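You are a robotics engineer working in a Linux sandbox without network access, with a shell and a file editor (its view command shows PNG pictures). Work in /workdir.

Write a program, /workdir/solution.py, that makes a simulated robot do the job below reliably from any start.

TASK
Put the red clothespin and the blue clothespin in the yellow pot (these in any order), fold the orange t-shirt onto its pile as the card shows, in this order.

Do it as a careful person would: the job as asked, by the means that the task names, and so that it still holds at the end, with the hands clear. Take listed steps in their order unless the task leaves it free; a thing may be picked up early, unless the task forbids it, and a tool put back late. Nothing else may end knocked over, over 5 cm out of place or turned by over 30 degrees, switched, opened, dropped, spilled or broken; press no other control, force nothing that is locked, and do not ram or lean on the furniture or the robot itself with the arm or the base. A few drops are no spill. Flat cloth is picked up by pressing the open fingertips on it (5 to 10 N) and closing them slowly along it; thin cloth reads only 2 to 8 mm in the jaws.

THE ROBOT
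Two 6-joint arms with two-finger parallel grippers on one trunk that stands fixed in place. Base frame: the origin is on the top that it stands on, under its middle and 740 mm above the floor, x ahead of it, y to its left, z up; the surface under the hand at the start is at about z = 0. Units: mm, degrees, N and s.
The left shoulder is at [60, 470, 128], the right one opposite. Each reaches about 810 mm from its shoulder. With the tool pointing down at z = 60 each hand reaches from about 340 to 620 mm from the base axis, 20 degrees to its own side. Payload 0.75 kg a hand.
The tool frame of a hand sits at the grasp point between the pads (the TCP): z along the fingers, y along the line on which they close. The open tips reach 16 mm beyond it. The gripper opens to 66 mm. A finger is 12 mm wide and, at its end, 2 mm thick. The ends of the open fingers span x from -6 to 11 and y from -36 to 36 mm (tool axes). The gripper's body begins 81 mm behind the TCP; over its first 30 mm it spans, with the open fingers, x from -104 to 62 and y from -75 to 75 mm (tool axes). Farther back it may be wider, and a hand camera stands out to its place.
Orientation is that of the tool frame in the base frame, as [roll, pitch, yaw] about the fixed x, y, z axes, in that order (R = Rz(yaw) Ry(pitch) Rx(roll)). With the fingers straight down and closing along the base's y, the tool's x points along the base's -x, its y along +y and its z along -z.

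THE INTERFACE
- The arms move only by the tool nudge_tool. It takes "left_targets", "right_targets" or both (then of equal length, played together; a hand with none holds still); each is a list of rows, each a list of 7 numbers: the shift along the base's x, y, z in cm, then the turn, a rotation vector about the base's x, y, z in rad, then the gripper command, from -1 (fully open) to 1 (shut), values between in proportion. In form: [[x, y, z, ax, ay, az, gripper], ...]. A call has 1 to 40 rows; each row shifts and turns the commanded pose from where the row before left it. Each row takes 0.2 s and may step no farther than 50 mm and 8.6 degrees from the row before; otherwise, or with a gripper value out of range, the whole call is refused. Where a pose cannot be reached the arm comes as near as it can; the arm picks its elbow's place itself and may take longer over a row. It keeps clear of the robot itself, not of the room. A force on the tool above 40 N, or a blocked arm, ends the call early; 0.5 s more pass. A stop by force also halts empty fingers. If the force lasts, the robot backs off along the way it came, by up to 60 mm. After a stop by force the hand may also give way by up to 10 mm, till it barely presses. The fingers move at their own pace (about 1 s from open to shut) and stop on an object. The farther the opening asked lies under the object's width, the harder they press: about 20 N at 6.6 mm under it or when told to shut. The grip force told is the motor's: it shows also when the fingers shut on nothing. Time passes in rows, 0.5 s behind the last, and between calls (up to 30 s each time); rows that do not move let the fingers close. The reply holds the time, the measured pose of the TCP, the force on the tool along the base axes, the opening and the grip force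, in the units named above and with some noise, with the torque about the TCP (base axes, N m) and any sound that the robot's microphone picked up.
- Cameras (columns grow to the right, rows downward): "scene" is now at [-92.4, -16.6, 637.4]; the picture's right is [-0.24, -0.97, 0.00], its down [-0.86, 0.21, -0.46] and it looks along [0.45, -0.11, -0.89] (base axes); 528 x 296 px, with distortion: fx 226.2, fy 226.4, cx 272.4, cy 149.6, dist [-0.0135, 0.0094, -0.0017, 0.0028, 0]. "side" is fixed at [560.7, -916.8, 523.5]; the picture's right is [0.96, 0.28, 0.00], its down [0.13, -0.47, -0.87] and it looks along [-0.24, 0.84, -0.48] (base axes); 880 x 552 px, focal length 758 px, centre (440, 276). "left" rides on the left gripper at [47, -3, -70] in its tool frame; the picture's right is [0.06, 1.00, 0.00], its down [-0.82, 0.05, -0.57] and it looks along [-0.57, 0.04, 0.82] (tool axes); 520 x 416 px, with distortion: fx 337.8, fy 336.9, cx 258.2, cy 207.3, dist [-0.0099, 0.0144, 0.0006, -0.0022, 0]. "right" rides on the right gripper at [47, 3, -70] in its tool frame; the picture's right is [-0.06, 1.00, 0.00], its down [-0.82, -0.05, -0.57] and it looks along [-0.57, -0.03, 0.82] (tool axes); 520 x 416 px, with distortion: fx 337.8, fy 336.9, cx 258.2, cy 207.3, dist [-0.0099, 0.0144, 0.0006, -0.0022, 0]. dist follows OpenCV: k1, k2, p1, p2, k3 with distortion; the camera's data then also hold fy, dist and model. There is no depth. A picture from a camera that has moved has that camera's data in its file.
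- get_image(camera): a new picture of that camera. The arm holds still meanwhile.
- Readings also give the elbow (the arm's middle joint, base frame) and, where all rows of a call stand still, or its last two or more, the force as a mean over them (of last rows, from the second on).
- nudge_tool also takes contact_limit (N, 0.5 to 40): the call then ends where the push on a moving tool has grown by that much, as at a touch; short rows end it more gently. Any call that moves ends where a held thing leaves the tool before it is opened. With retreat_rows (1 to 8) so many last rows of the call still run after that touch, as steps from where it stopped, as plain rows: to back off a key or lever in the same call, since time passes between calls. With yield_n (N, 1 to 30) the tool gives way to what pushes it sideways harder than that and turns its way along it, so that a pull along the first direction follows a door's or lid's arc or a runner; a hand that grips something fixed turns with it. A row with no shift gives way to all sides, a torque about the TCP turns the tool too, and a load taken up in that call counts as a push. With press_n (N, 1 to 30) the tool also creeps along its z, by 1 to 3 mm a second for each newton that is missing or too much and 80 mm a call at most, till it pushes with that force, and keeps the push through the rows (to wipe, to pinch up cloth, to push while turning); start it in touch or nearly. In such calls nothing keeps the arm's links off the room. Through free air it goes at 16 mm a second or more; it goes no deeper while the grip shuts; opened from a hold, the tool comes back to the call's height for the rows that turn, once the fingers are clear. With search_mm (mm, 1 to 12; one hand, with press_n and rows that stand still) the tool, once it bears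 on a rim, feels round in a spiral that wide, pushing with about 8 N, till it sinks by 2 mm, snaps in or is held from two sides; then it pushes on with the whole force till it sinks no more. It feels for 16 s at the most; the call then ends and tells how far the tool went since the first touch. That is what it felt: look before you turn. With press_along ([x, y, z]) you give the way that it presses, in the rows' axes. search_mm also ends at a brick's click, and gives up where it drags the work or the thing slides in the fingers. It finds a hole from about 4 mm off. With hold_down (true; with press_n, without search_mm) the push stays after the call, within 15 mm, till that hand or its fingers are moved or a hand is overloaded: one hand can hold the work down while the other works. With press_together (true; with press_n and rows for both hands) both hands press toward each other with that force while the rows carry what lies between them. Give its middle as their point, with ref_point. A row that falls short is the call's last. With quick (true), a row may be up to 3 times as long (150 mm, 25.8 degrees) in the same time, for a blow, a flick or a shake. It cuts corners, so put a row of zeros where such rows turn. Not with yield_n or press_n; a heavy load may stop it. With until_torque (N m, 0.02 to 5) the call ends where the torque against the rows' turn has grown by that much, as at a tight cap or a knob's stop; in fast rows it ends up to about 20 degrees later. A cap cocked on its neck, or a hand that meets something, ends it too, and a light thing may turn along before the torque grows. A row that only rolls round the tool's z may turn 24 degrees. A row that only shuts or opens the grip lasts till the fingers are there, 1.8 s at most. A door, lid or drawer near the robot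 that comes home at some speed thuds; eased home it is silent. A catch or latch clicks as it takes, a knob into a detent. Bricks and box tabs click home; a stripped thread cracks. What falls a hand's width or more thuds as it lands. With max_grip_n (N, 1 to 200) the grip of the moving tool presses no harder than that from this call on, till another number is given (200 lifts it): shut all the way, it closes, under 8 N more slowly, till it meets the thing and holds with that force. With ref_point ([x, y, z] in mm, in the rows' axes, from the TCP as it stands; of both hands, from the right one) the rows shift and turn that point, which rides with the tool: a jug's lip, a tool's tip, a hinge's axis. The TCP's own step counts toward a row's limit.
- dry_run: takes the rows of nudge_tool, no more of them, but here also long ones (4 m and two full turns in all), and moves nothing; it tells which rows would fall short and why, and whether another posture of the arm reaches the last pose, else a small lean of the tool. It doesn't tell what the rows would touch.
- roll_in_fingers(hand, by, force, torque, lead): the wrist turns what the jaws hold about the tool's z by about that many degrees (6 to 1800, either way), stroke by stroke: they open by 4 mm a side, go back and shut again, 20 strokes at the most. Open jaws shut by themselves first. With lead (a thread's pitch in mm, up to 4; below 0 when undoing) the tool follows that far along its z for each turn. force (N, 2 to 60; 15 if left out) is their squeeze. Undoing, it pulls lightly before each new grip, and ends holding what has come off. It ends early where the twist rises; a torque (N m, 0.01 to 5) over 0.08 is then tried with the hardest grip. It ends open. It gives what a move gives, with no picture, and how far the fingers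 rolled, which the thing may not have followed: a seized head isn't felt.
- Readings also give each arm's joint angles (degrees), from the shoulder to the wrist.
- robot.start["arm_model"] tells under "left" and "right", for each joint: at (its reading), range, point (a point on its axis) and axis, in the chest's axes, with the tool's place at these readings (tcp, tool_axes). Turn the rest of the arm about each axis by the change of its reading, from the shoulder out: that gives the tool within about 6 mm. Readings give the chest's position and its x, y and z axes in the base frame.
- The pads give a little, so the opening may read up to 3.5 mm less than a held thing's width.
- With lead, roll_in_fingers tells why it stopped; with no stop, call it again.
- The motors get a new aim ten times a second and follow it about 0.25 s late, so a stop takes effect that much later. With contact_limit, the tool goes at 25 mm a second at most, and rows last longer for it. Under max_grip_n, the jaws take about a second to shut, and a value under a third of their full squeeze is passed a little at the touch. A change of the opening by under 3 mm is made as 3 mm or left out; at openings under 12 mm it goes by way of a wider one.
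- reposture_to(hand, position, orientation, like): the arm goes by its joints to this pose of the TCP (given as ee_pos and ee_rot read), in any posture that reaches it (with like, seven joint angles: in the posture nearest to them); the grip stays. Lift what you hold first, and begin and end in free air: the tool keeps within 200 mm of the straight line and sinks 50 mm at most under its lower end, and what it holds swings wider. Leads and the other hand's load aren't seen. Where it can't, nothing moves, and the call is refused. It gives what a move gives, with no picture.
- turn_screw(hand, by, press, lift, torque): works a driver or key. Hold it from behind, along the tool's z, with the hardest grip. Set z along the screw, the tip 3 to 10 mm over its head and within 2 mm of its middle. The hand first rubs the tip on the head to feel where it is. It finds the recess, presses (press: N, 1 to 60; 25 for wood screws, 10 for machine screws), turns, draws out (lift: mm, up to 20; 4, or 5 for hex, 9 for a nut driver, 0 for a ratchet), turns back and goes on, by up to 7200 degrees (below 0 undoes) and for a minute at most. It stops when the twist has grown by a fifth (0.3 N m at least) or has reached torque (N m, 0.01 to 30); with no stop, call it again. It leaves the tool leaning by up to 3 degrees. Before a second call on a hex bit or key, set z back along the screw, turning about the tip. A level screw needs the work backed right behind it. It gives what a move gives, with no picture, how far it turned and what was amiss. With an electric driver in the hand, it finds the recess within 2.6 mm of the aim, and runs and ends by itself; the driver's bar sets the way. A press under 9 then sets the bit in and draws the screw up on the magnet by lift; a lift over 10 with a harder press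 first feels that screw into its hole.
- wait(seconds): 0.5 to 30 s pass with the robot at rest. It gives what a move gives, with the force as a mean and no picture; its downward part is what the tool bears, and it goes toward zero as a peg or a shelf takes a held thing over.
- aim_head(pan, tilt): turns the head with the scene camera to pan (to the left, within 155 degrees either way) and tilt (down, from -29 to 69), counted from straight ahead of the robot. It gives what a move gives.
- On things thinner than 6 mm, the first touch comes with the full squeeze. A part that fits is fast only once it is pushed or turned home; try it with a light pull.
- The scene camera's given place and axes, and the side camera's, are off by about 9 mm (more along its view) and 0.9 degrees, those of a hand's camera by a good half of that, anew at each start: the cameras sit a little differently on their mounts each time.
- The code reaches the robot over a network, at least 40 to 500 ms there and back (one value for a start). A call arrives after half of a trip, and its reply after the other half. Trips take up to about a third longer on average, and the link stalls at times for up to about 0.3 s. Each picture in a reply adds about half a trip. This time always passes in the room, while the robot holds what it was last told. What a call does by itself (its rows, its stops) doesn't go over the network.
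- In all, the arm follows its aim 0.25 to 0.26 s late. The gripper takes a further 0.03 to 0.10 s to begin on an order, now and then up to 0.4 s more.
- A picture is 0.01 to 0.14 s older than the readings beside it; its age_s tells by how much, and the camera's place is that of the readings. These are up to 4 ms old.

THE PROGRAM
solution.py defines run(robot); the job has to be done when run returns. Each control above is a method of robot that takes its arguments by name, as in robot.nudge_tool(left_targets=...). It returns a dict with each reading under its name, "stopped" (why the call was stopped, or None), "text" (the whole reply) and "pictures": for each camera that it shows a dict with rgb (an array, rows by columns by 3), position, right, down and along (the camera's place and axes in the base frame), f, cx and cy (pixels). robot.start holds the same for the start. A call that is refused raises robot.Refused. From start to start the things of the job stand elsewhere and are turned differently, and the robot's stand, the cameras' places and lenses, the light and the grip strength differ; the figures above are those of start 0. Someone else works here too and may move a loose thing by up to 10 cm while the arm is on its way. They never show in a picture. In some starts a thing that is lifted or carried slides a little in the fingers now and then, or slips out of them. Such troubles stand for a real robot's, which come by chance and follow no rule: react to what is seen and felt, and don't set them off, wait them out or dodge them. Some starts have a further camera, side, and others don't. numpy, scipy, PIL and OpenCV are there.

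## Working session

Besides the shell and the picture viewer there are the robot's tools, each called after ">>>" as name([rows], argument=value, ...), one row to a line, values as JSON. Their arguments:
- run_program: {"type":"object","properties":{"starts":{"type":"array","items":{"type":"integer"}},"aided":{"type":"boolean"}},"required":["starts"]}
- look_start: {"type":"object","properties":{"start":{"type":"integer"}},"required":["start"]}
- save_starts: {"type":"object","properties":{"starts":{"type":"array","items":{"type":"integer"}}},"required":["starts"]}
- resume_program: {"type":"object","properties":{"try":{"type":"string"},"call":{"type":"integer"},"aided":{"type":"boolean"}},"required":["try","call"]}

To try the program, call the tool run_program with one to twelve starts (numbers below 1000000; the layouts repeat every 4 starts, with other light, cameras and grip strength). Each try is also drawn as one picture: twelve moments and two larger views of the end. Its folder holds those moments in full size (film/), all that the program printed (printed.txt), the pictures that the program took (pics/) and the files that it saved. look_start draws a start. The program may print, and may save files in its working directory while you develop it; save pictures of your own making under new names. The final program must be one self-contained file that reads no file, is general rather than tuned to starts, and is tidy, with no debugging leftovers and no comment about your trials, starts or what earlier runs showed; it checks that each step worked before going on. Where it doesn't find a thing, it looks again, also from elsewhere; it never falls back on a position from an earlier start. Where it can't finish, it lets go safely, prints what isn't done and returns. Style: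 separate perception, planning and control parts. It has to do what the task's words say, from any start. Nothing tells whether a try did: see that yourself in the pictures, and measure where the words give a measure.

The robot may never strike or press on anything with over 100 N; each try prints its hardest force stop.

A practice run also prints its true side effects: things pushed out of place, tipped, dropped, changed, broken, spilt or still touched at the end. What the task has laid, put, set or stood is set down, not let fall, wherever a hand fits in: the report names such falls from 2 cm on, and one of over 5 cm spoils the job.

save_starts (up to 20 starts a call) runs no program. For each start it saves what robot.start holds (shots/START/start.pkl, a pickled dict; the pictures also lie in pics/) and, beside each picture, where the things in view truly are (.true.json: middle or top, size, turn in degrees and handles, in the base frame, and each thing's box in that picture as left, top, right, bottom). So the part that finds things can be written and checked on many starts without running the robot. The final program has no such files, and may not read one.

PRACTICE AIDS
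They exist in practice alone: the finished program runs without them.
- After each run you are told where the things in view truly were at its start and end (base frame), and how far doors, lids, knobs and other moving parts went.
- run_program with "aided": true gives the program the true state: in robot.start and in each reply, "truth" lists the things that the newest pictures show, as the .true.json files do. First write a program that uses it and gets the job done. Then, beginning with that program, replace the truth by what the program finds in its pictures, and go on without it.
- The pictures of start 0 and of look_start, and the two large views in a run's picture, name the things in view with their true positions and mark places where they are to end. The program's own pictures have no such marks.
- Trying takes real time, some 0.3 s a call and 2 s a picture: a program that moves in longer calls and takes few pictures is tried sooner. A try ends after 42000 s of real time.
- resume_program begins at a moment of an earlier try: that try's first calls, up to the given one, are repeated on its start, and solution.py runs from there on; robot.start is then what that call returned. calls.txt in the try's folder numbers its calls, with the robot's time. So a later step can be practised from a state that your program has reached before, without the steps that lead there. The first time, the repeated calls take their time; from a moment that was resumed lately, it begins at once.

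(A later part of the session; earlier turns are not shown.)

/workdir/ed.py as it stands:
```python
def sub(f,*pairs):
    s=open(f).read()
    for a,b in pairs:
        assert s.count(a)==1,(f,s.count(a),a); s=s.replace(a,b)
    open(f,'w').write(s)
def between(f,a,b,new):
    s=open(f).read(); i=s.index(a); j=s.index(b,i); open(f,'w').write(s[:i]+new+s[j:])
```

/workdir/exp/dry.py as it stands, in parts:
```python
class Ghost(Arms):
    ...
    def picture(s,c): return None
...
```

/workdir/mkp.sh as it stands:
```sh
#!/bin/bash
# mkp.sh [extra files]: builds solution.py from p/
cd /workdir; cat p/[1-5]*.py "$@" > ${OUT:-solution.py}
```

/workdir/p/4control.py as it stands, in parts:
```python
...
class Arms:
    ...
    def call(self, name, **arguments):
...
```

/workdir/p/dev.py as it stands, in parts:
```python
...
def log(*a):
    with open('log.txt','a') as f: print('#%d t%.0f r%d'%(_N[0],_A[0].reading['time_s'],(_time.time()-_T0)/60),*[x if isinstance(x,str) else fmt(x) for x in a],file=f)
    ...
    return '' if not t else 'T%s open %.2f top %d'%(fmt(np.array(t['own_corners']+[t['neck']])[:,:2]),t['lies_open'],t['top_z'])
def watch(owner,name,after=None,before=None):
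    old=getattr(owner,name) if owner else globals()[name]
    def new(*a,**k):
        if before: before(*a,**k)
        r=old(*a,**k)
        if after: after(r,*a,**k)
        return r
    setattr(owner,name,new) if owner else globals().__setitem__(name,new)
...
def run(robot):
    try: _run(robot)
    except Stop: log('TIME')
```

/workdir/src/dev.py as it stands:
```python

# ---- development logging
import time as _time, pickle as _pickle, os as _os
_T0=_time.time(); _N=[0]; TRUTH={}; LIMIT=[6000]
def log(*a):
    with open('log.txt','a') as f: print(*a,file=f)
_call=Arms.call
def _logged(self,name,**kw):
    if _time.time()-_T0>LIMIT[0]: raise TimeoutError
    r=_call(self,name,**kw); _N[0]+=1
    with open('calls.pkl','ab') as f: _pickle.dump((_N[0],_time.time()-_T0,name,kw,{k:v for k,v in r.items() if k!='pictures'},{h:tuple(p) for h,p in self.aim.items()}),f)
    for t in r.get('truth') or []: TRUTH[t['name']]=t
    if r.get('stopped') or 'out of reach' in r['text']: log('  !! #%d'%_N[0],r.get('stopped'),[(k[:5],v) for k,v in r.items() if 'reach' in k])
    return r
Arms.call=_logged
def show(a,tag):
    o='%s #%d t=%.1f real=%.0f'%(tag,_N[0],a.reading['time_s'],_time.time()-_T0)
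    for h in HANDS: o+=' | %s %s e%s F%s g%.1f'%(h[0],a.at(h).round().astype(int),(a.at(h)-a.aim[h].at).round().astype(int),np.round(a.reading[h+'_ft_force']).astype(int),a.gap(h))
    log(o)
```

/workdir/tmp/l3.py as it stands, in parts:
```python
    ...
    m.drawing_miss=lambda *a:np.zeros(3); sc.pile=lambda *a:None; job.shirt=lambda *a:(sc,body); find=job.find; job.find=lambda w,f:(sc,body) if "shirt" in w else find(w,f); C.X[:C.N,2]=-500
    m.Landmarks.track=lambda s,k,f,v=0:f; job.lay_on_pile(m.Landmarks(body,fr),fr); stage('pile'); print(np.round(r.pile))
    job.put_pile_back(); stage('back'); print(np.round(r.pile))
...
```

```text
truly, at the start (base frame, mm): red clothespin middle [345.0, -358.0, 9.0], turned 103.0 degrees; yellow pot top [180.0, -294.0, 4.0], turned 83.0 degrees; blue clothespin middle [332.0, -272.0, 9.0], turned 76.0 degrees; orange t-shirt middle [236.0, 62.0, 34.0], its own corners (two of the hem, then the upper outer ends) [[242.0, 103.0, 1.0], [262.0, 53.0, 2.0], [243.0, -53.0, 1.0], [177.0, 99.0, 1.0]], the middle of its top edge [244.0, 26.0, 44.0], 18% lying open; pot middle [180.0, -294.0, 20.0], turned 83.0 degrees; trim tray middle [165.0, -70.0, -183.0], turned 90.0 degrees
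truly, at the end (base frame, mm): red clothespin middle [182.0, -312.0, 13.0], turned 85.0 degrees; yellow pot top [180.0, -294.0, 4.0], turned 83.0 degrees; blue clothespin middle [185.0, -280.0, 13.0], turned 84.0 degrees; orange t-shirt middle [533.0, 34.0, 238.0], its own corners (two of the hem, then the upper outer ends) [[508.0, 263.0, 203.0], [559.0, 232.0, 224.0], [578.0, -106.0, 162.0], [559.0, -31.0, 62.0]], the middle of its top edge [491.0, -159.0, 278.0], 21% lying open; folded green t-shirt middle [334.0, 453.0, 31.0], turned 93.0 degrees; folded blue t-shirt middle [324.0, 448.0, 10.0], turned 90.0 degrees
truly, parts that move: green mailer left front ear turns from 90 (shut) to 0 (open) degrees: -0 at the start, -0 to -0 on the way, -0 at the end; green mailer left inner wall turns from 90 (shut) to 0 (open) degrees: 0 at the start, 0 to 0 on the way, 0 at the end; green mailer left wall top turns from 90 (shut) to 0 (open) degrees: 0 at the start, 0 to 0 on the way, 0 at the end; green mailer left outer wall turns from 90 (shut) to 0 (open) degrees: -0 at the start, -0 to -0 on the way, -0 at the end; green mailer front wall turns from 90 (shut) to 0 (open) degrees: 0 at the start, 0 to 0 on the way, 0 at the end
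Traceback (most recent call last):
  File "solution.py", line 1658, in run
    try: _run(robot)
         ~~~~^^^^^^^
  File "solution.py", line 1573, in run
    undone = Job(robot).do()
  File "solution.py", line 1565, in do
    if not self.insist(self.do_shirt, 12):
           ~~~~~~~~~~~^^^^^^^^^^^^^^^^^^^
  File "solution.py", line 1545, in insist
    step()
    ~~~~^^
  File "solution.py", line 1537, in do_shirt
    self.lay_on_pile(*self.fold_up())
                      ~~~~~~~~~~~~^^
  File "solution.py", line 1616, in new
    r=old(*a,**k)
  File "solution.py", line 1452, in fold_up
    frame = self.spread()
  File "solution.py", line 1426, in spread
    self.take_up(mask, fit, pot, lane)
    ~~~~~~~~~~~~^^^^^^^^^^^^^^^^^^^^^^
  File "solution.py", line 1415, in take_up
    self.unfold(hand, not heaped, lane)
    ~~~~~~~~~~~^^^^^^^^^^^^^^^^^^^^^^^^
  File "solution.py", line 1386, in unfold
    return self.lay_by_diagonal(lane)
           ~~~~~~~~~~~~~~~~~~~~^^^^^^
  File "solution.py", line 1393, in lay_by_diagonal
    arms.carry(raising_ways(arms.held(), diagonal_drape(lane), self.edge), speed=220)
    ~~~~~~~~~~^^^^^^^^^^^^^^^^^^^^^^^^^^^^^^^^^^^^^^^^^^^^^^^^^^^^^^^^^^^^^^^^^^^^^^^
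  File "solution.py", line 1617, in new
    if after: after(r,*a,**k)
              ~~~~~^^^^^^^^^^
  File "solution.py", line 1625, in <lambda>
    watch(Arms,'carry',lambda r,a,w,**k:snap('side') if len(w)>1 else 0)
                                        ~~~~^^^^^^^^
  File "solution.py", line 1608, in snap
    if c!='side' or 'side' in a.robot.start['pictures']: a.picture(c)
                                                         ~~~~~~~~~^^^
  File "solution.py", line 1038, in picture
    picture = self.call('get_image', camera=self.names[camera])['pictures'][self.names[camera]]
                                            ~~~~~~~~~~^^^^^^^^
KeyError: 'side'

start 68: the program crashed; ended at 110 s after 80 calls; force stops 0; side effects: child tee is still touched; picture: runs/028_start68/film.png
truly, at the start (base frame, mm): red clothespin middle [393.0, -392.0, 9.0], turned 75.0 degrees; yellow pot top [259.0, -334.0, 4.0], turned 101.0 degrees; blue clothespin middle [389.0, -339.0, 9.0], turned 91.0 degrees; orange t-shirt middle [283.0, -14.0, 33.0], its own corners (two of the hem, then the upper outer ends) [[362.0, -7.0, 1.0], [290.0, -19.0, 1.0], [232.0, 85.0, 1.0], [337.0, -90.0, 1.0]], the middle of its top edge [197.0, 9.0, 5.0], 20% lying open; pot middle [259.0, -334.0, 20.0], turned 101.0 degrees; folded green t-shirt middle [298.0, 400.0, 31.0], turned 88.0 degrees; folded blue t-shirt middle [288.0, 399.0, 10.0], turned 85.0 degrees; folding card middle [-160.0, 5.0, 133.0], turned 91.0 degrees
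truly, at the end (base frame, mm): red clothespin middle [266.0, -353.0, 13.0], turned 98.0 degrees; yellow pot top [259.0, -334.0, 4.0], turned 101.0 degrees; blue clothespin middle [254.0, -320.0, 13.0], turned 99.0 degrees; orange t-shirt middle [587.0, -14.0, 202.0], its own corners (two of the hem, then the upper outer ends) [[590.0, -178.0, 13.0], [593.0, 120.0, -8.0], [580.0, 236.0, 305.0], [588.0, -238.0, 282.0]], the middle of its top edge [577.0, 10.0, 199.0], 18% lying open; folded green t-shirt middle [298.0, 400.0, 31.0], turned 88.0 degrees; folded blue t-shirt middle [288.0, 399.0, 10.0], turned 85.0 degrees
truly, parts that move: green mailer left inner wall turns from 90 (shut) to 0 (open) degrees: 0 at the start, 0 to 0 on the way, 0 at the end; green mailer left wall top turns from 90 (shut) to 0 (open) degrees: 0 at the start, 0 to 0 on the way, 0 at the end; green mailer left front ear turns from 90 (shut) to 0 (open) degrees: -0 at the start, -0 to -0 on the way, -0 at the end; green mailer left outer wall turns from 90 (shut) to 0 (open) degrees: -0 at the start, -0 to -0 on the way, -0 at the end
Traceback (most recent call last):
  File "solution.py", line 1658, in run
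    try: _run(robot)
         ~~~~^^^^^^^
  File "solution.py", line 1573, in run
    undone = Job(robot).do()
  File "solution.py", line 1565, in do
    if not self.insist(self.do_shirt, 12):
           ~~~~~~~~~~~^^^^^^^^^^^^^^^^^^^
  File "solution.py", line 1545, in insist
    step()
    ~~~~^^
  File "solution.py", line 1537, in do_shirt
    self.lay_on_pile(*self.fold_up())
                      ~~~~~~~~~~~~^^
  File "solution.py", line 1616, in new
    r=old(*a,**k)
  File "solution.py", line 1452, in fold_up
    frame = self.spread()
  File "solution.py", line 1426, in spread
    self.take_up(mask, fit, pot, lane)
    ~~~~~~~~~~~~^^^^^^^^^^^^^^^^^^^^^^
  File "solution.py", line 1415, in take_up
    self.unfold(hand, not heaped, lane)
    ~~~~~~~~~~~^^^^^^^^^^^^^^^^^^^^^^^^
  File "solution.py", line 1386, in unfold
    return self.lay_by_diagonal(lane)
           ~~~~~~~~~~~~~~~~~~~~^^^^^^
  File "solution.py", line 1393, in lay_by_diagonal
    arms.carry(raising_ways(arms.held(), diagonal_drape(lane), self.edge), speed=220)
    ~~~~~~~~~~^^^^^^^^^^^^^^^^^^^^^^^^^^^^^^^^^^^^^^^^^^^^^^^^^^^^^^^^^^^^^^^^^^^^^^^
  File "solution.py", line 1617, in new
    if after: after(r,*a,**k)
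              ~~~~~^^^^^^^^^^
  File "solution.py", line 1625, in <lambda>
    watch(Arms,'carry',lambda r,a,w,**k:snap('side') if len(w)>1 else 0)
                                        ~~~~^^^^^^^^
  File "solution.py", line 1608, in snap
    if c!='side' or 'side' in a.robot.start['pictures']: a.picture(c)
                                                         ~~~~~~~~~^^^
  File "solution.py", line 1038, in picture
    picture = self.call('get_image', camera=self.names[camera])['pictures'][self.names[camera]]
                                            ~~~~~~~~~~^^^^^^^^
KeyError: 'side'

start 69: the program crashed; ended at 113 s after 82 calls; force stops 0; side effects: child tee is still touched; picture: runs/028_start69/film.png
truly, at the start (base frame, mm): red clothespin middle [408.0, -382.0, 9.0], turned 75.0 degrees; yellow pot top [251.0, -377.0, 4.0], turned 71.0 degrees; blue clothespin middle [385.0, -325.0, 9.0], turned 90.0 degrees; orange t-shirt middle [284.0, -12.0, 34.0], its own corners (two of the hem, then the upper outer ends) [[278.0, -53.0, 1.0], [258.0, -3.0, 2.0], [277.0, 103.0, 1.0], [343.0, -50.0, 1.0]], the middle of its top edge [276.0, 24.0, 44.0], 18% lying open; pot middle [251.0, -377.0, 20.0], turned 71.0 degrees; folding card middle [-159.0, -24.0, 133.0], turned 90.0 degrees
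truly, at the end (base frame, mm): red clothespin middle [241.0, -398.0, 13.0], turned 68.0 degrees; yellow pot top [251.0, -378.0, 4.0], turned 70.0 degrees; blue clothespin middle [254.0, -366.0, 13.0], turned 68.0 degrees; orange t-shirt middle [578.0, -3.0, 259.0], its own corners (two of the hem, then the upper outer ends) [[583.0, 224.0, 311.0], [548.0, 217.0, 312.0], [613.0, -53.0, 96.0], [611.0, -69.0, 191.0]], the middle of its top edge [553.0, -213.0, 293.0], 22% lying open; folded green t-shirt middle [318.0, 414.0, 31.0], turned 73.0 degrees
Traceback (most recent call last):
  File "solution.py", line 1658, in run
    try: _run(robot)
         ~~~~^^^^^^^
  File "solution.py", line 1573, in run
    undone = Job(robot).do()
  File "solution.py", line 1565, in do
    if not self.insist(self.do_shirt, 12):
           ~~~~~~~~~~~^^^^^^^^^^^^^^^^^^^
  File "solution.py", line 1545, in insist
    step()
    ~~~~^^
  File "solution.py", line 1537, in do_shirt
    self.lay_on_pile(*self.fold_up())
                      ~~~~~~~~~~~~^^
  File "solution.py", line 1616, in new
    r=old(*a,**k)
  File "solution.py", line 1452, in fold_up
    frame = self.spread()
  File "solution.py", line 1426, in spread
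    self.take_up(mask, fit, pot, lane)
    ~~~~~~~~~~~~^^^^^^^^^^^^^^^^^^^^^^
  File "solution.py", line 1415, in take_up
    self.unfold(hand, not heaped, lane)
    ~~~~~~~~~~~^^^^^^^^^^^^^^^^^^^^^^^^
  File "solution.py", line 1386, in unfold
    return self.lay_by_diagonal(lane)
           ~~~~~~~~~~~~~~~~~~~~^^^^^^
  File "solution.py", line 1393, in lay_by_diagonal
    arms.carry(raising_ways(arms.held(), diagonal_drape(lane), self.edge), speed=220)
    ~~~~~~~~~~^^^^^^^^^^^^^^^^^^^^^^^^^^^^^^^^^^^^^^^^^^^^^^^^^^^^^^^^^^^^^^^^^^^^^^^
  File "solution.py", line 1617, in new
    if after: after(r,*a,**k)
              ~~~~~^^^^^^^^^^
  File "solution.py", line 1625, in <lambda>
    watch(Arms,'carry',lambda r,a,w,**k:snap('side') if len(w)>1 else 0)
                                        ~~~~^^^^^^^^
  File "solution.py", line 1608, in snap
    if c!='side' or 'side' in a.robot.start['pictures']: a.picture(c)
                                                         ~~~~~~~~~^^^
  File "solution.py", line 1038, in picture
    picture = self.call('get_image', camera=self.names[camera])['pictures'][self.names[camera]]
                                            ~~~~~~~~~~^^^^^^^^
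KeyError: 'side'

start 70: the program crashed; ended at 131 s after 80 calls; force stops 0; side effects: child tee is still touched; picture: runs/028_start70/film.png
truly, at the start (base frame, mm): red clothespin middle [404.0, -373.0, 9.0], turned 99.0 degrees; yellow pot top [251.0, -357.0, 4.0], turned 81.0 degrees; blue clothespin middle [386.0, -312.0, 9.0], turned 82.0 degrees; orange t-shirt middle [287.0, 14.0, 33.0], its own corners (two of the hem, then the upper outer ends) [[208.0, 7.0, 1.0], [280.0, 19.0, 1.0], [338.0, -85.0, 1.0], [233.0, 90.0, 1.0]], the middle of its top edge [373.0, -9.0, 5.0], 20% lying open; folded green t-shirt middle [369.0, 414.0, 31.0], turned 82.0 degrees; folded blue t-shirt middle [359.0, 417.0, 10.0], turned 79.0 degrees; pot middle [251.0, -357.0, 20.0], turned 81.0 degrees
truly, at the end (base frame, mm): red clothespin middle [249.0, -365.0, 13.0], turned 86.0 degrees; yellow pot top [251.0, -355.0, 4.0], turned 81.0 degrees; blue clothespin middle [253.0, -334.0, 13.0], turned 88.0 degrees; orange t-shirt middle [571.0, 16.0, 223.0], its own corners (two of the hem, then the upper outer ends) [[560.0, -225.0, 301.0], [494.0, -101.0, 80.0], [605.0, 93.0, 175.0], [558.0, 10.0, 108.0]], the middle of its top edge [585.0, 204.0, 271.0], 20% lying open; folded green t-shirt middle [369.0, 414.0, 31.0], turned 82.0 degrees; folded blue t-shirt middle [359.0, 417.0, 10.0], turned 79.0 degrees
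Traceback (most recent call last):
  File "solution.py", line 1658, in run
    try: _run(robot)
         ~~~~^^^^^^^
  File "solution.py", line 1573, in run
    undone = Job(robot).do()
  File "solution.py", line 1565, in do
    if not self.insist(self.do_shirt, 12):
           ~~~~~~~~~~~^^^^^^^^^^^^^^^^^^^
  File "solution.py", line 1545, in insist
    step()
    ~~~~^^
  File "solution.py", line 1537, in do_shirt
    self.lay_on_pile(*self.fold_up())
                      ~~~~~~~~~~~~^^
  File "solution.py", line 1616, in new
    r=old(*a,**k)
  File "solution.py", line 1452, in fold_up
    frame = self.spread()
  File "solution.py", line 1426, in spread
    self.take_up(mask, fit, pot, lane)
    ~~~~~~~~~~~~^^^^^^^^^^^^^^^^^^^^^^
  File "solution.py", line 1415, in take_up
    self.unfold(hand, not heaped, lane)
    ~~~~~~~~~~~^^^^^^^^^^^^^^^^^^^^^^^^
  File "solution.py", line 1386, in unfold
    return self.lay_by_diagonal(lane)
           ~~~~~~~~~~~~~~~~~~~~^^^^^^
  File "solution.py", line 1393, in lay_by_diagonal
    arms.carry(raising_ways(arms.held(), diagonal_drape(lane), self.edge), speed=220)
    ~~~~~~~~~~^^^^^^^^^^^^^^^^^^^^^^^^^^^^^^^^^^^^^^^^^^^^^^^^^^^^^^^^^^^^^^^^^^^^^^^
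  File "solution.py", line 1617, in new
    if after: after(r,*a,**k)
              ~~~~~^^^^^^^^^^
  File "solution.py", line 1625, in <lambda>
    watch(Arms,'carry',lambda r,a,w,**k:snap('side') if len(w)>1 else 0)
                                        ~~~~^^^^^^^^
  File "solution.py", line 1608, in snap
    if c!='side' or 'side' in a.robot.start['pictures']: a.picture(c)
                                                         ~~~~~~~~~^^^
  File "solution.py", line 1038, in picture
    picture = self.call('get_image', camera=self.names[camera])['pictures'][self.names[camera]]
                                            ~~~~~~~~~~^^^^^^^^
KeyError: 'side'

start 71: the program crashed; ended at 109 s after 80 calls; force stops 0; side effects: child tee is still touched; picture: runs/028_start71/film.png
truly, at the start (base frame, mm): red clothespin middle [345.0, -358.0, 9.0], turned 103.0 degrees; yellow pot top [180.0, -294.0, 4.0], turned 83.0 degrees; blue clothespin middle [332.0, -272.0, 9.0], turned 76.0 degrees; orange t-shirt middle [236.0, 62.0, 34.0], its own corners (two of the hem, then the upper outer ends) [[242.0, 103.0, 1.0], [262.0, 53.0, 2.0], [243.0, -53.0, 1.0], [177.0, 99.0, 1.0]], the middle of its top edge [244.0, 26.0, 44.0], 18% lying open; pot middle [180.0, -294.0, 20.0], turned 83.0 degrees
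truly, at the end (base frame, mm): red clothespin middle [179.0, -313.0, 13.0], turned 85.0 degrees; yellow pot top [180.0, -294.0, 4.0], turned 83.0 degrees; blue clothespin middle [182.0, -283.0, 13.0], turned 85.0 degrees; orange t-shirt middle [532.0, 32.0, 235.0], its own corners (two of the hem, then the upper outer ends) [[579.0, 269.0, 206.0], [555.0, 197.0, 211.0], [562.0, -143.0, 210.0], [540.0, 2.0, 41.0]], the middle of its top edge [497.0, -151.0, 229.0], 20% lying open; folded green t-shirt middle [334.0, 453.0, 31.0], turned 93.0 degrees; folded blue t-shirt middle [324.0, 448.0, 10.0], turned 90.0 degrees
Traceback (most recent call last):
  File "solution.py", line 1658, in run
    try: _run(robot)
         ~~~~^^^^^^^
  File "solution.py", line 1573, in run
    undone = Job(robot).do()
  File "solution.py", line 1565, in do
    if not self.insist(self.do_shirt, 12):
           ~~~~~~~~~~~^^^^^^^^^^^^^^^^^^^
  File "solution.py", line 1545, in insist
    step()
    ~~~~^^
  File "solution.py", line 1537, in do_shirt
    self.lay_on_pile(*self.fold_up())
                      ~~~~~~~~~~~~^^
  File "solution.py", line 1616, in new
    r=old(*a,**k)
  File "solution.py", line 1452, in fold_up
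    frame = self.spread()
  File "solution.py", line 1426, in spread
    self.take_up(mask, fit, pot, lane)
    ~~~~~~~~~~~~^^^^^^^^^^^^^^^^^^^^^^
  File "solution.py", line 1415, in take_up
    self.unfold(hand, not heaped, lane)
    ~~~~~~~~~~~^^^^^^^^^^^^^^^^^^^^^^^^
  File "solution.py", line 1386, in unfold
    return self.lay_by_diagonal(lane)
           ~~~~~~~~~~~~~~~~~~~~^^^^^^
  File "solution.py", line 1393, in lay_by_diagonal
    arms.carry(raising_ways(arms.held(), diagonal_drape(lane), self.edge), speed=220)
    ~~~~~~~~~~^^^^^^^^^^^^^^^^^^^^^^^^^^^^^^^^^^^^^^^^^^^^^^^^^^^^^^^^^^^^^^^^^^^^^^^
  File "solution.py", line 1617, in new
    if after: after(r,*a,**k)
              ~~~~~^^^^^^^^^^
  File "solution.py", line 1625, in <lambda>
    watch(Arms,'carry',lambda r,a,w,**k:snap('side') if len(w)>1 else 0)
                                        ~~~~^^^^^^^^
  File "solution.py", line 1608, in snap
    if c!='side' or 'side' in a.robot.start['pictures']: a.picture(c)
                                                         ~~~~~~~~~^^^
  File "solution.py", line 1038, in picture
    picture = self.call('get_image', camera=self.names[camera])['pictures'][self.names[camera]]
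                                            ~~~~~~~~~~^^^^^^^^
KeyError: 'side'
```

```bash
cd /workdir && python3 - <<'EOF'
from ed import *
sub('p/dev.py',("a.robot.start['pictures']: a.picture(c)","a.robot.start['pictures']: a.call('get_image',camera=a.names.get(c,c))"),
("""        if before: before(*a,**k)
        r=old(*a,**k)
        if after: after(r,*a,**k)
""","""        if before: safely(before,*a,**k)
        r=old(*a,**k)
        if after: safely(after,r,*a,**k)
"""),("def watch(","""def safely(f,*a,**k):
    try: f(*a,**k)
    except Stop: raise
    except Exception as e: log('HOOK',repr(e))
def watch("""),
("    except Stop: log('TIME')\n","    except Stop: log('TIME')\n    except Exception:\n        import traceback; log('CRASH',traceback.format_exc())\n"))
EOF
./mkp.sh p/dev.py; rm -f loc/0/log.txt; sed -i 's/m.Landmarks.track=lambda s,k,f,v=0:f;/m.Landmarks.track=lambda s,k,f,v=0:f; m.snap=getattr(m,"snap",None);/' tmp/l3.py; ./py tmp/l3.py 0 2>&1 | tail -3 | cut -c1-200; grep -c . loc/0/log.txt; grep HOOK loc/0/log.txt | head -5; grep -h '>>' runs/028_start*/log.txt | head
```

```text
[287. 151.  88.]
0 back t220 []
[295. 397.  88.]
32
```

>>> run_program(starts=[60,61,62,63,64,65,66,67,68,69,70,71], aided=true)

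```text
start 60: the program ran to its end; ended at 372 s after 245 calls; force stops 0; side effects: none; picture: runs/029_start60/film.png
truly, at the start (base frame, mm): red clothespin middle [393.0, -392.0, 9.0], turned 75.0 degrees; yellow pot top [259.0, -334.0, 4.0], turned 101.0 degrees; blue clothespin middle [389.0, -339.0, 9.0], turned 91.0 degrees; orange t-shirt middle [283.0, -14.0, 33.0], its own corners (two of the hem, then the upper outer ends) [[362.0, -7.0, 1.0], [290.0, -19.0, 1.0], [232.0, 85.0, 1.0], [337.0, -90.0, 1.0]], the middle of its top edge [197.0, 9.0, 5.0], 20% lying open; pot middle [259.0, -334.0, 20.0], turned 101.0 degrees; folded green t-shirt middle [298.0, 400.0, 31.0], turned 88.0 degrees; folded blue t-shirt middle [288.0, 399.0, 10.0], turned 85.0 degrees; folding card middle [-160.0, 5.0, 133.0], turned 91.0 degrees
truly, at the end (base frame, mm): red clothespin middle [265.0, -352.0, 13.0], turned 101.0 degrees; yellow pot top [259.0, -334.0, 4.0], turned 101.0 degrees; blue clothespin middle [257.0, -317.0, 13.0], turned 100.0 degrees; orange t-shirt middle [301.0, 412.0, 59.0], its own corners (two of the hem, then the upper outer ends) [[218.0, 397.0, 43.0], [232.0, 450.0, 46.0], [247.0, 491.0, 43.0], [217.0, 408.0, 55.0]], the middle of its top edge [184.0, 426.0, 42.0], 27% lying open; folded green t-shirt middle [298.0, 409.0, 31.0], turned 86.0 degrees; pot middle [259.0, -334.0, 20.0], turned 101.0 degrees; folded blue t-shirt middle [287.0, 409.0, 10.0], turned 86.0 degrees

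start 61: the program ran to its end; ended at 288 s after 181 calls; force stops 0; side effects: child tee is still touched; picture: runs/029_start61/film.png
truly, at the start (base frame, mm): red clothespin middle [408.0, -382.0, 9.0], turned 75.0 degrees; yellow pot top [251.0, -377.0, 4.0], turned 71.0 degrees; blue clothespin middle [385.0, -325.0, 9.0], turned 90.0 degrees; orange t-shirt middle [284.0, -12.0, 34.0], its own corners (two of the hem, then the upper outer ends) [[278.0, -53.0, 1.0], [258.0, -3.0, 2.0], [277.0, 103.0, 1.0], [343.0, -50.0, 1.0]], the middle of its top edge [276.0, 24.0, 44.0], 18% lying open; folded green t-shirt middle [318.0, 414.0, 31.0], turned 73.0 degrees; folded blue t-shirt middle [308.0, 412.0, 10.0], turned 70.0 degrees; pot middle [251.0, -377.0, 20.0], turned 71.0 degrees; softener parts tray middle [215.0, 440.0, -182.0], turned 90.0 degrees
truly, at the end (base frame, mm): red clothespin middle [246.0, -396.0, 13.0], turned 69.0 degrees; blue clothespin middle [255.0, -364.0, 13.0], turned 69.0 degrees; orange t-shirt middle [207.0, -31.0, 9.0], its own corners (two of the hem, then the upper outer ends) [[361.0, 113.0, 2.0], [165.0, 218.0, 2.0], [264.0, -53.0, 12.0], [330.0, -167.0, 11.0]], the middle of its top edge [129.0, -228.0, 27.0], 61% lying open; pot middle [251.0, -377.0, 20.0], turned 71.0 degrees; detergent parts tray middle [215.0, 160.0, -183.0], turned 90.0 degrees; trim tray middle [215.0, -120.0, -183.0], turned 90.0 degrees; folded blue t-shirt middle [308.0, 412.0, 10.0], turned 70.0 degrees; folded green t-shirt middle [318.0, 414.0, 31.0], turned 73.0 degrees; cartridge tray middle [215.0, -400.0, -183.0], turned 90.0 degrees; ring nut middle [140.0, -445.0, -178.0], turned 90.0 degrees; red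 cartridge middle [220.0, -445.0, -155.0], turned 90.0 degrees; softener parts tray middle [215.0, 440.0, -182.0], turned 90.0 degrees; arm tray middle [-75.0, -400.0, -183.0], turned 90.0 degrees; folding card middle [-159.0, -24.0, 133.0], turned 90.0 degrees; mesh strainer middle [300.0, -485.0, -175.0], turned 90.0 degrees; green mailer middle [205.0, 190.0, -373.0], turned 90.0 degrees
truly, parts that move: green mailer left inner wall turns from 90 (shut) to 0 (open) degrees: 0 at the start, 0 to 0 on the way, 0 at the end; green mailer left wall top turns from 90 (shut) to 0 (open) degrees: 0 at the start, 0 to 0 on the way, 0 at the end; green mailer left front ear turns from 90 (shut) to 0 (open) degrees: -0 at the start, -0 to -0 on the way, -0 at the end; green mailer left outer wall turns from 90 (shut) to 0 (open) degrees: -0 at the start, -0 to -0 on the way, -0 at the end; green mailer front wall turns from 90 (shut) to 0 (open) degrees: 0 at the start, 0 to 0 on the way, 0 at the end

start 62: the program ran to its end; ended at 399 s after 269 calls; force stops 0; side effects: none; picture: runs/029_start62/film.png
truly, at the start (base frame, mm): red clothespin middle [404.0, -373.0, 9.0], turned 99.0 degrees; yellow pot top [251.0, -357.0, 4.0], turned 81.0 degrees; blue clothespin middle [386.0, -312.0, 9.0], turned 82.0 degrees; orange t-shirt middle [287.0, 14.0, 33.0], its own corners (two of the hem, then the upper outer ends) [[208.0, 7.0, 1.0], [280.0, 19.0, 1.0], [338.0, -85.0, 1.0], [233.0, 90.0, 1.0]], the middle of its top edge [373.0, -9.0, 5.0], 20% lying open; pot middle [251.0, -357.0, 20.0], turned 81.0 degrees
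truly, at the end (base frame, mm): red clothespin middle [250.0, -367.0, 13.0], turned 88.0 degrees; yellow pot top [251.0, -356.0, 4.0], turned 81.0 degrees; blue clothespin middle [254.0, -335.0, 13.0], turned 87.0 degrees; orange t-shirt middle [384.0, 422.0, 56.0], its own corners (two of the hem, then the upper outer ends) [[296.0, 385.0, 43.0], [316.0, 515.0, 51.0], [325.0, 512.0, 57.0], [295.0, 404.0, 56.0]], the middle of its top edge [276.0, 437.0, 30.0], 28% lying open; pot middle [251.0, -356.0, 20.0], turned 81.0 degrees; folded green t-shirt middle [395.0, 419.0, 31.0], turned 85.0 degrees; folded blue t-shirt middle [383.0, 421.0, 10.0], turned 84.0 degrees

start 63: the program ran to its end; ended at 364 s after 260 calls; force stops 0; side effects: none; picture: runs/029_start63/film.png
truly, at the start (base frame, mm): red clothespin middle [345.0, -358.0, 9.0], turned 103.0 degrees; yellow pot top [180.0, -294.0, 4.0], turned 83.0 degrees; blue clothespin middle [332.0, -272.0, 9.0], turned 76.0 degrees; orange t-shirt middle [236.0, 61.0, 34.0], its own corners (two of the hem, then the upper outer ends) [[242.0, 103.0, 1.0], [262.0, 53.0, 2.0], [243.0, -53.0, 1.0], [177.0, 99.0, 1.0]], the middle of its top edge [244.0, 26.0, 44.0], 18% lying open; pot middle [180.0, -294.0, 20.0], turned 83.0 degrees
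truly, at the end (base frame, mm): red clothespin middle [181.0, -312.0, 13.0], turned 86.0 degrees; yellow pot top [180.0, -294.0, 4.0], turned 83.0 degrees; blue clothespin middle [183.0, -279.0, 13.0], turned 85.0 degrees; orange t-shirt middle [336.0, 476.0, 59.0], its own corners (two of the hem, then the upper outer ends) [[261.0, 438.0, 43.0], [274.0, 496.0, 48.0], [275.0, 535.0, 54.0], [260.0, 444.0, 62.0]], the middle of its top edge [216.0, 490.0, 43.0], 26% lying open; pot middle [180.0, -294.0, 20.0], turned 83.0 degrees; folded green t-shirt middle [330.0, 466.0, 31.0], turned 91.0 degrees; folded blue t-shirt middle [317.0, 461.0, 10.0], turned 91.0 degrees

start 64: the program ran to its end; ended at 338 s after 211 calls; force stops 0; side effects: none; picture: runs/029_start64/film.png
truly, at the start (base frame, mm): red clothespin middle [393.0, -392.0, 9.0], turned 75.0 degrees; yellow pot top [259.0, -334.0, 4.0], turned 101.0 degrees; blue clothespin middle [389.0, -339.0, 9.0], turned 91.0 degrees; orange t-shirt middle [283.0, -14.0, 33.0], its own corners (two of the hem, then the upper outer ends) [[362.0, -7.0, 1.0], [290.0, -19.0, 1.0], [232.0, 85.0, 1.0], [337.0, -90.0, 1.0]], the middle of its top edge [197.0, 9.0, 5.0], 20% lying open; folded green t-shirt middle [298.0, 400.0, 31.0], turned 88.0 degrees; folded blue t-shirt middle [288.0, 399.0, 10.0], turned 85.0 degrees; pot middle [259.0, -334.0, 20.0], turned 101.0 degrees
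truly, at the end (base frame, mm): red clothespin middle [266.0, -352.0, 13.0], turned 99.0 degrees; yellow pot top [259.0, -334.0, 4.0], turned 101.0 degrees; blue clothespin middle [253.0, -320.0, 13.0], turned 100.0 degrees; orange t-shirt middle [300.0, 418.0, 57.0], its own corners (two of the hem, then the upper outer ends) [[218.0, 394.0, 43.0], [216.0, 475.0, 47.0], [224.0, 482.0, 55.0], [227.0, 411.0, 63.0]], the middle of its top edge [187.0, 424.0, 43.0], 27% lying open; folded green t-shirt middle [297.0, 417.0, 31.0], turned 88.0 degrees; folded blue t-shirt middle [286.0, 416.0, 10.0], turned 87.0 degrees; pot middle [259.0, -334.0, 20.0], turned 101.0 degrees

start 65: the program ran to its end; ended at 313 s after 196 calls; force stops 0; side effects: child tee is still touched; picture: runs/029_start65/film.png
truly, at the start (base frame, mm): red clothespin middle [408.0, -382.0, 9.0], turned 75.0 degrees; yellow pot top [251.0, -377.0, 4.0], turned 71.0 degrees; blue clothespin middle [385.0, -325.0, 9.0], turned 90.0 degrees; orange t-shirt middle [284.0, -12.0, 34.0], its own corners (two of the hem, then the upper outer ends) [[278.0, -53.0, 1.0], [258.0, -3.0, 2.0], [277.0, 103.0, 1.0], [343.0, -50.0, 1.0]], the middle of its top edge [276.0, 24.0, 44.0], 18% lying open; folded green t-shirt middle [318.0, 414.0, 31.0], turned 73.0 degrees; folded blue t-shirt middle [308.0, 412.0, 10.0], turned 70.0 degrees; pot middle [251.0, -377.0, 20.0], turned 71.0 degrees
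truly, at the end (base frame, mm): red clothespin middle [247.0, -395.0, 13.0], turned 70.0 degrees; yellow pot top [251.0, -377.0, 4.0], turned 71.0 degrees; blue clothespin middle [253.0, -365.0, 13.0], turned 70.0 degrees; orange t-shirt middle [374.0, 88.0, 285.0], its own corners (two of the hem, then the upper outer ends) [[435.0, 107.0, 191.0], [284.0, 125.0, 54.0], [430.0, 46.0, 114.0], [390.0, 39.0, 507.0]], the middle of its top edge [436.0, 97.0, 349.0], 14% lying open; folded green t-shirt middle [318.0, 414.0, 31.0], turned 73.0 degrees; folded blue t-shirt middle [308.0, 412.0, 10.0], turned 70.0 degrees
truly, parts that move: green mailer left front ear turns from 90 (shut) to 0 (open) degrees: -0 at the start, -0 to -0 on the way, -0 at the end; green mailer front wall turns from 90 (shut) to 0 (open) degrees: 0 at the start, 0 to 0 on the way, 0 at the end

start 66: the program ran to its end; ended at 334 s after 222 calls; force stops 0; side effects: none; picture: runs/029_start66/film.png
truly, at the start (base frame, mm): red clothespin middle [404.0, -373.0, 9.0], turned 99.0 degrees; yellow pot top [251.0, -357.0, 4.0], turned 81.0 degrees; blue clothespin middle [386.0, -312.0, 9.0], turned 82.0 degrees; orange t-shirt middle [287.0, 14.0, 33.0], its own corners (two of the hem, then the upper outer ends) [[208.0, 7.0, 1.0], [280.0, 19.0, 1.0], [338.0, -85.0, 1.0], [233.0, 90.0, 1.0]], the middle of its top edge [373.0, -9.0, 5.0], 20% lying open; pot middle [251.0, -357.0, 20.0], turned 81.0 degrees
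truly, at the end (base frame, mm): red clothespin middle [248.0, -370.0, 13.0], turned 85.0 degrees; yellow pot top [251.0, -357.0, 4.0], turned 81.0 degrees; blue clothespin middle [257.0, -336.0, 13.0], turned 85.0 degrees; orange t-shirt middle [382.0, 434.0, 57.0], its own corners (two of the hem, then the upper outer ends) [[296.0, 410.0, 43.0], [311.0, 475.0, 50.0], [321.0, 497.0, 62.0], [289.0, 419.0, 55.0]], the middle of its top edge [275.0, 451.0, 35.0], 27% lying open; pot middle [251.0, -357.0, 20.0], turned 81.0 degrees; folded green t-shirt middle [390.0, 428.0, 31.0], turned 83.0 degrees; folded blue t-shirt middle [379.0, 431.0, 10.0], turned 82.0 degrees

start 67: the program ran to its end; ended at 324 s after 195 calls; force stops 0; side effects: child tee is still touched; picture: runs/029_start67/film.png
truly, at the start (base frame, mm): red clothespin middle [345.0, -358.0, 9.0], turned 103.0 degrees; yellow pot top [180.0, -294.0, 4.0], turned 83.0 degrees; blue clothespin middle [332.0, -272.0, 9.0], turned 76.0 degrees; orange t-shirt middle [236.0, 62.0, 34.0], its own corners (two of the hem, then the upper outer ends) [[242.0, 103.0, 1.0], [262.0, 53.0, 2.0], [243.0, -53.0, 1.0], [177.0, 99.0, 1.0]], the middle of its top edge [244.0, 26.0, 44.0], 18% lying open; pot middle [180.0, -294.0, 20.0], turned 83.0 degrees; trim tray middle [165.0, -70.0, -183.0], turned 90.0 degrees
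truly, at the end (base frame, mm): red clothespin middle [184.0, -312.0, 13.0], turned 85.0 degrees; yellow pot top [180.0, -294.0, 4.0], turned 83.0 degrees; blue clothespin middle [186.0, -281.0, 13.0], turned 85.0 degrees; orange t-shirt middle [242.0, 116.0, 59.0], its own corners (two of the hem, then the upper outer ends) [[234.0, 106.0, 40.0], [159.0, 168.0, 251.0], [215.0, 85.0, 5.0], [427.0, 10.0, 1.0]], the middle of its top edge [176.0, 43.0, 2.0], 29% lying open; trim tray middle [165.0, -70.0, -183.0], turned 90.0 degrees; detergent parts tray middle [165.0, 210.0, -183.0], turned 90.0 degrees; pot middle [180.0, -294.0, 20.0], turned 83.0 degrees; folded green t-shirt middle [334.0, 453.0, 31.0], turned 93.0 degrees; folded blue t-shirt middle [324.0, 448.0, 10.0], turned 90.0 degrees; folding card middle [-196.0, 42.0, 133.0], turned 97.0 degrees
truly, parts that move: green mailer left front ear turns from 90 (shut) to 0 (open) degrees: -0 at the start, -0 to -0 on the way, -0 at the end; green mailer left inner wall turns from 90 (shut) to 0 (open) degrees: 0 at the start, 0 to 0 on the way, 0 at the end; green mailer left wall top turns from 90 (shut) to 0 (open) degrees: 0 at the start, 0 to 0 on the way, 0 at the end; green mailer left outer wall turns from 90 (shut) to 0 (open) degrees: -0 at the start, -0 to -0 on the way, -0 at the end; green mailer front wall turns from 90 (shut) to 0 (open) degrees: 0 at the start, 0 to 0 on the way, 0 at the end; green mailer right outer wall turns from 90 (shut) to 0 (open) degrees: -0 at the start, -0 to -0 on the way, -0 at the end; green mailer right wall top turns from 90 (shut) to 0 (open) degrees: 0 at the start, 0 to 0 on the way, 0 at the end

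start 68: the program ran to its end; ended at 335 s after 213 calls; force stops 0; side effects: none; picture: runs/029_start68/film.png
truly, at the start (base frame, mm): red clothespin middle [393.0, -392.0, 9.0], turned 75.0 degrees; yellow pot top [259.0, -334.0, 4.0], turned 101.0 degrees; blue clothespin middle [389.0, -339.0, 9.0], turned 91.0 degrees; orange t-shirt middle [283.0, -14.0, 33.0], its own corners (two of the hem, then the upper outer ends) [[362.0, -7.0, 1.0], [290.0, -19.0, 1.0], [232.0, 85.0, 1.0], [337.0, -90.0, 1.0]], the middle of its top edge [197.0, 9.0, 5.0], 20% lying open; pot middle [259.0, -334.0, 20.0], turned 101.0 degrees; folded green t-shirt middle [298.0, 400.0, 31.0], turned 88.0 degrees; folded blue t-shirt middle [288.0, 399.0, 10.0], turned 85.0 degrees; folding card middle [-160.0, 5.0, 133.0], turned 91.0 degrees
truly, at the end (base frame, mm): red clothespin middle [263.0, -350.0, 13.0], turned 98.0 degrees; yellow pot top [259.0, -334.0, 4.0], turned 101.0 degrees; blue clothespin middle [254.0, -321.0, 13.0], turned 99.0 degrees; orange t-shirt middle [305.0, 427.0, 56.0], its own corners (two of the hem, then the upper outer ends) [[233.0, 438.0, 49.0], [234.0, 498.0, 52.0], [248.0, 509.0, 60.0], [227.0, 426.0, 61.0]], the middle of its top edge [190.0, 437.0, 43.0], 27% lying open; folded green t-shirt middle [300.0, 417.0, 31.0], turned 86.0 degrees; pot middle [259.0, -334.0, 20.0], turned 101.0 degrees; folded blue t-shirt middle [289.0, 416.0, 10.0], turned 86.0 degrees
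truly, parts that move: green mailer left inner wall turns from 90 (shut) to 0 (open) degrees: 0 at the start, 0 to 0 on the way, 0 at the end; green mailer left wall top turns from 90 (shut) to 0 (open) degrees: 0 at the start, 0 to 0 on the way, 0 at the end; green mailer left front ear turns from 90 (shut) to 0 (open) degrees: -0 at the start, -0 to -0 on the way, -0 at the end; green mailer left outer wall turns from 90 (shut) to 0 (open) degrees: -0 at the start, -0 to -0 on the way, -0 at the end; green mailer right outer wall turns from 90 (shut) to 0 (open) degrees: -0 at the start, -0 to -0 on the way, -0 at the end; green mailer front wall turns from 90 (shut) to 0 (open) degrees: 0 at the start, 0 to 0 on the way, 0 at the end; green mailer right inner wall turns from 90 (shut) to 0 (open) degrees: 0 at the start, 0 to 0 on the way, 0 at the end; green mailer right front ear turns from 90 (shut) to 0 (open) degrees: -0 at the start, -0 to -0 on the way, -0 at the end

start 69: the program ran to its end; ended at 447 s after 287 calls; force stops 0; side effects: none; picture: runs/029_start69/film.png
truly, at the start (base frame, mm): red clothespin middle [408.0, -382.0, 9.0], turned 75.0 degrees; yellow pot top [251.0, -377.0, 4.0], turned 71.0 degrees; blue clothespin middle [385.0, -325.0, 9.0], turned 90.0 degrees; orange t-shirt middle [284.0, -12.0, 34.0], its own corners (two of the hem, then the upper outer ends) [[278.0, -53.0, 1.0], [258.0, -3.0, 2.0], [277.0, 103.0, 1.0], [343.0, -50.0, 1.0]], the middle of its top edge [276.0, 24.0, 44.0], 18% lying open; pot middle [251.0, -377.0, 20.0], turned 71.0 degrees; folding card middle [-159.0, -24.0, 133.0], turned 90.0 degrees
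truly, at the end (base frame, mm): red clothespin middle [243.0, -400.0, 13.0], turned 68.0 degrees; yellow pot top [251.0, -379.0, 4.0], turned 70.0 degrees; blue clothespin middle [255.0, -367.0, 13.0], turned 67.0 degrees; orange t-shirt middle [339.0, 421.0, 58.0], its own corners (two of the hem, then the upper outer ends) [[246.0, 433.0, 43.0], [293.0, 490.0, 46.0], [315.0, 511.0, 52.0], [263.0, 430.0, 56.0]], the middle of its top edge [238.0, 476.0, 43.0], 27% lying open; pot middle [251.0, -379.0, 20.0], turned 70.0 degrees; folded green t-shirt middle [328.0, 420.0, 31.0], turned 67.0 degrees; folded blue t-shirt middle [318.0, 418.0, 10.0], turned 67.0 degrees

start 70: the program ran to its end; ended at 414 s after 227 calls; force stops 0; side effects: none; picture: runs/029_start70/film.png
truly, at the start (base frame, mm): red clothespin middle [404.0, -373.0, 9.0], turned 99.0 degrees; yellow pot top [251.0, -357.0, 4.0], turned 81.0 degrees; blue clothespin middle [386.0, -312.0, 9.0], turned 82.0 degrees; orange t-shirt middle [287.0, 14.0, 33.0], its own corners (two of the hem, then the upper outer ends) [[208.0, 7.0, 1.0], [280.0, 19.0, 1.0], [338.0, -85.0, 1.0], [233.0, 90.0, 1.0]], the middle of its top edge [373.0, -9.0, 5.0], 20% lying open; folded green t-shirt middle [369.0, 414.0, 31.0], turned 82.0 degrees; folded blue t-shirt middle [359.0, 417.0, 10.0], turned 79.0 degrees; pot middle [251.0, -357.0, 20.0], turned 81.0 degrees
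truly, at the end (base frame, mm): red clothespin middle [249.0, -364.0, 13.0], turned 87.0 degrees; yellow pot top [252.0, -354.0, 4.0], turned 81.0 degrees; blue clothespin middle [253.0, -333.0, 13.0], turned 88.0 degrees; orange t-shirt middle [390.0, 428.0, 56.0], its own corners (two of the hem, then the upper outer ends) [[294.0, 415.0, 47.0], [317.0, 494.0, 48.0], [342.0, 505.0, 64.0], [294.0, 398.0, 59.0]], the middle of its top edge [290.0, 460.0, 38.0], 27% lying open; pot middle [252.0, -354.0, 20.0], turned 81.0 degrees; folded green t-shirt middle [401.0, 426.0, 31.0], turned 82.0 degrees; folded blue t-shirt middle [385.0, 431.0, 10.0], turned 81.0 degrees

start 71: the program ran to its end; ended at 289 s after 181 calls; force stops 0; side effects: child tee is still touched; picture: runs/029_start71/film.png
truly, at the start (base frame, mm): red clothespin middle [345.0, -358.0, 9.0], turned 103.0 degrees; yellow pot top [180.0, -294.0, 4.0], turned 83.0 degrees; blue clothespin middle [332.0, -272.0, 9.0], turned 76.0 degrees; orange t-shirt middle [236.0, 62.0, 34.0], its own corners (two of the hem, then the upper outer ends) [[242.0, 103.0, 1.0], [262.0, 53.0, 2.0], [243.0, -53.0, 1.0], [177.0, 99.0, 1.0]], the middle of its top edge [244.0, 26.0, 44.0], 18% lying open; pot middle [180.0, -294.0, 20.0], turned 83.0 degrees
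truly, at the end (base frame, mm): red clothespin middle [176.0, -313.0, 13.0], turned 85.0 degrees; yellow pot top [180.0, -294.0, 4.0], turned 83.0 degrees; blue clothespin middle [184.0, -282.0, 13.0], turned 83.0 degrees; orange t-shirt middle [220.0, 100.0, 62.0], its own corners (two of the hem, then the upper outer ends) [[165.0, 174.0, 283.0], [221.0, 170.0, 25.0], [309.0, -94.0, 4.0], [212.0, 169.0, 1.0]], the middle of its top edge [272.0, -9.0, 2.0], 26% lying open; pot middle [180.0, -294.0, 20.0], turned 83.0 degrees; folded green t-shirt middle [334.0, 453.0, 31.0], turned 93.0 degrees; folded blue t-shirt middle [324.0, 448.0, 10.0], turned 90.0 degrees; folding card middle [-196.0, 42.0, 133.0], turned 97.0 degrees
```

```bash
cd /workdir; for s in 60 61 62 63 64 65 66 67 68 69 70 71; do echo == $s; grep -h '>>\|on pile\|TIME\|CRASH\|HOOK\|!!' runs/029_start$s/log.txt | cut -c1-150; done; cat onp.py | head -30
```

```text
== 60
#228 t342 r120 on pile (12 18 7) box([271,133] -2 231x171) box([281,134] -4 209x172) T[[196,124],[211,176],[228,217],[194,135],[163,153]] open 0.27 to
#245 t371 r124 >> Done.
== 61
#146 t222 r65 >> trouble: the fingers found no cloth
#181 t288 r92 TIME
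== 62
#243 t355 r129 on pile (16 23 12) box([303,149] -11 227x184) box([308,155] -14 209x173) T[[221,121],[253,248],[261,245],[222,140],[206,174]] open 0.28
#244 t355 r129 >> trouble: the t-shirt does not lie neatly on the p
#269 t399 r135 TIME
== 63
#243 t336 r119 on pile (20 16 10) box([312,169] -7 231x169) box([315,159] -10 209x172) T[[234,141],[260,195],[269,233],[235,147],[202,202]] open 0.26 
#260 t364 r123 >> Done.
== 64
#194 t306 r97 on pile (11 15 11) box([270,132] -4 226x185) box([280,135] -4 210x174) T[[195,114],[198,194],[207,201],[205,130],[166,145]] open 0.27 to
#211 t337 r101 >> Done.
== 65
#196 t312 r110 TIME
== 66
#205 t305 r98 on pile (13 15 12) box([309,164] -11 226x175) box([315,164] -14 208x171) T[[229,145],[248,209],[259,229],[223,154],[210,187]] open 0.27 
#222 t334 r102 >> Done.
== 67
#75 t95 r14 >> trouble: the lowest tip lies out of reach
#195 t324 r111 TIME
== 68
#196 t305 r102 on pile (13 18 7) box([272,158] -9 233x184) box([280,152] -7 212x176) T[[207,174],[212,234],[228,244],[200,163],[164,177]] open 0.27 to
#213 t334 r106 >> Done.
== 69
#270 t417 r143 on pile (9 13 8) box([251,142] -8 227x180) box([256,137] -5 212x173) T[[167,125],[196,192],[212,219],[185,127],[148,165]] open 0.27 top
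#287 t447 r147 >> Done.
== 70
#208 t375 r127 on pile (21 24 13) box([307,140] -12 214x188) box([308,147] -14 205x170) T[[219,127],[241,206],[266,217],[219,110],[215,172]] open 0.28
#209 t375 r127 >> trouble: the t-shirt does not lie neatly on the p
#227 t412 r132 TIME
== 71
#107 t162 r44 >> trouble: the fingers found no cloth
#181 t289 r90 TIME
# onp.py RUN starts: result on the pile, redrawn in the pile's frame (truth), at the dock and at the end
from dv import *
run=sys.argv[1]; ims=[];lab=[]; k=float(os.environ.get('K',.8))
for d in sorted(glob.glob(f'runs/{run}_start*'),key=lambda s:int(s.split('start')[1])):
    st=d.split('start')[1]
    if sys.argv[2:] and st not in sys.argv[2:]: continue
    on=[int(l.split()[0][1:]) for l in open(d+'/log.txt') if ' on pile ' in l]
    C=calls(d)
    for n in on:
        T={}
        for c in C:
            if c[0]<=n:
                for t in c[4].get('truth') or []: T[t['name']]=t
        s=scene(d,n); g=T['folded green t-shirt']; o=T['orange t-shirt']; ax=compass(g['yaw']-90); mid=np.array(g['centre'][:2]); B=np.array([ax,turned(ax)])
        a,b=np.mgrid[170:-170:-k,140:-140:-k]; P=mid+a[...,None]*ax+b[...,None]*turned(ax)
        im=np.ascontiguousarray(np.clip(s.view.sample(s.view.rgb,np.insert(P,2,60,-1))/s.white*215,0,255).astype(np.uint8))
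        q=lambda p:tuple(map(int,((140-p[1])/k,(170-p[0])/k)))
        cv2.rectangle(im,q((110,89)),q((-110,-89)),(0,0,0),1)
        loc=lambda p:(np.array(p)[...,:2]-mid)@B.T
        for p in loc(o['corners']): cv2.circle(im,q(p),4,(0,0,255),1)
        for p,t in zip(loc(o['own_corners']+[o['neck']]),'HHSSN'): cv2.putText(im,t,q(p+(-4,4)),0,.45,(0,0,0),1)
        print(st,n,'mid',loc(o['centre']).round(),'corners',loc(o['corners']).round().astype(int).tolist(),'top',o['top_z'],'z',o['centre'][2])
        ims.append(im); lab.append(f'{st}#{n}')
tile(ims,int(os.environ.get('COLS',5)),'tmp/a.png',lab)
```

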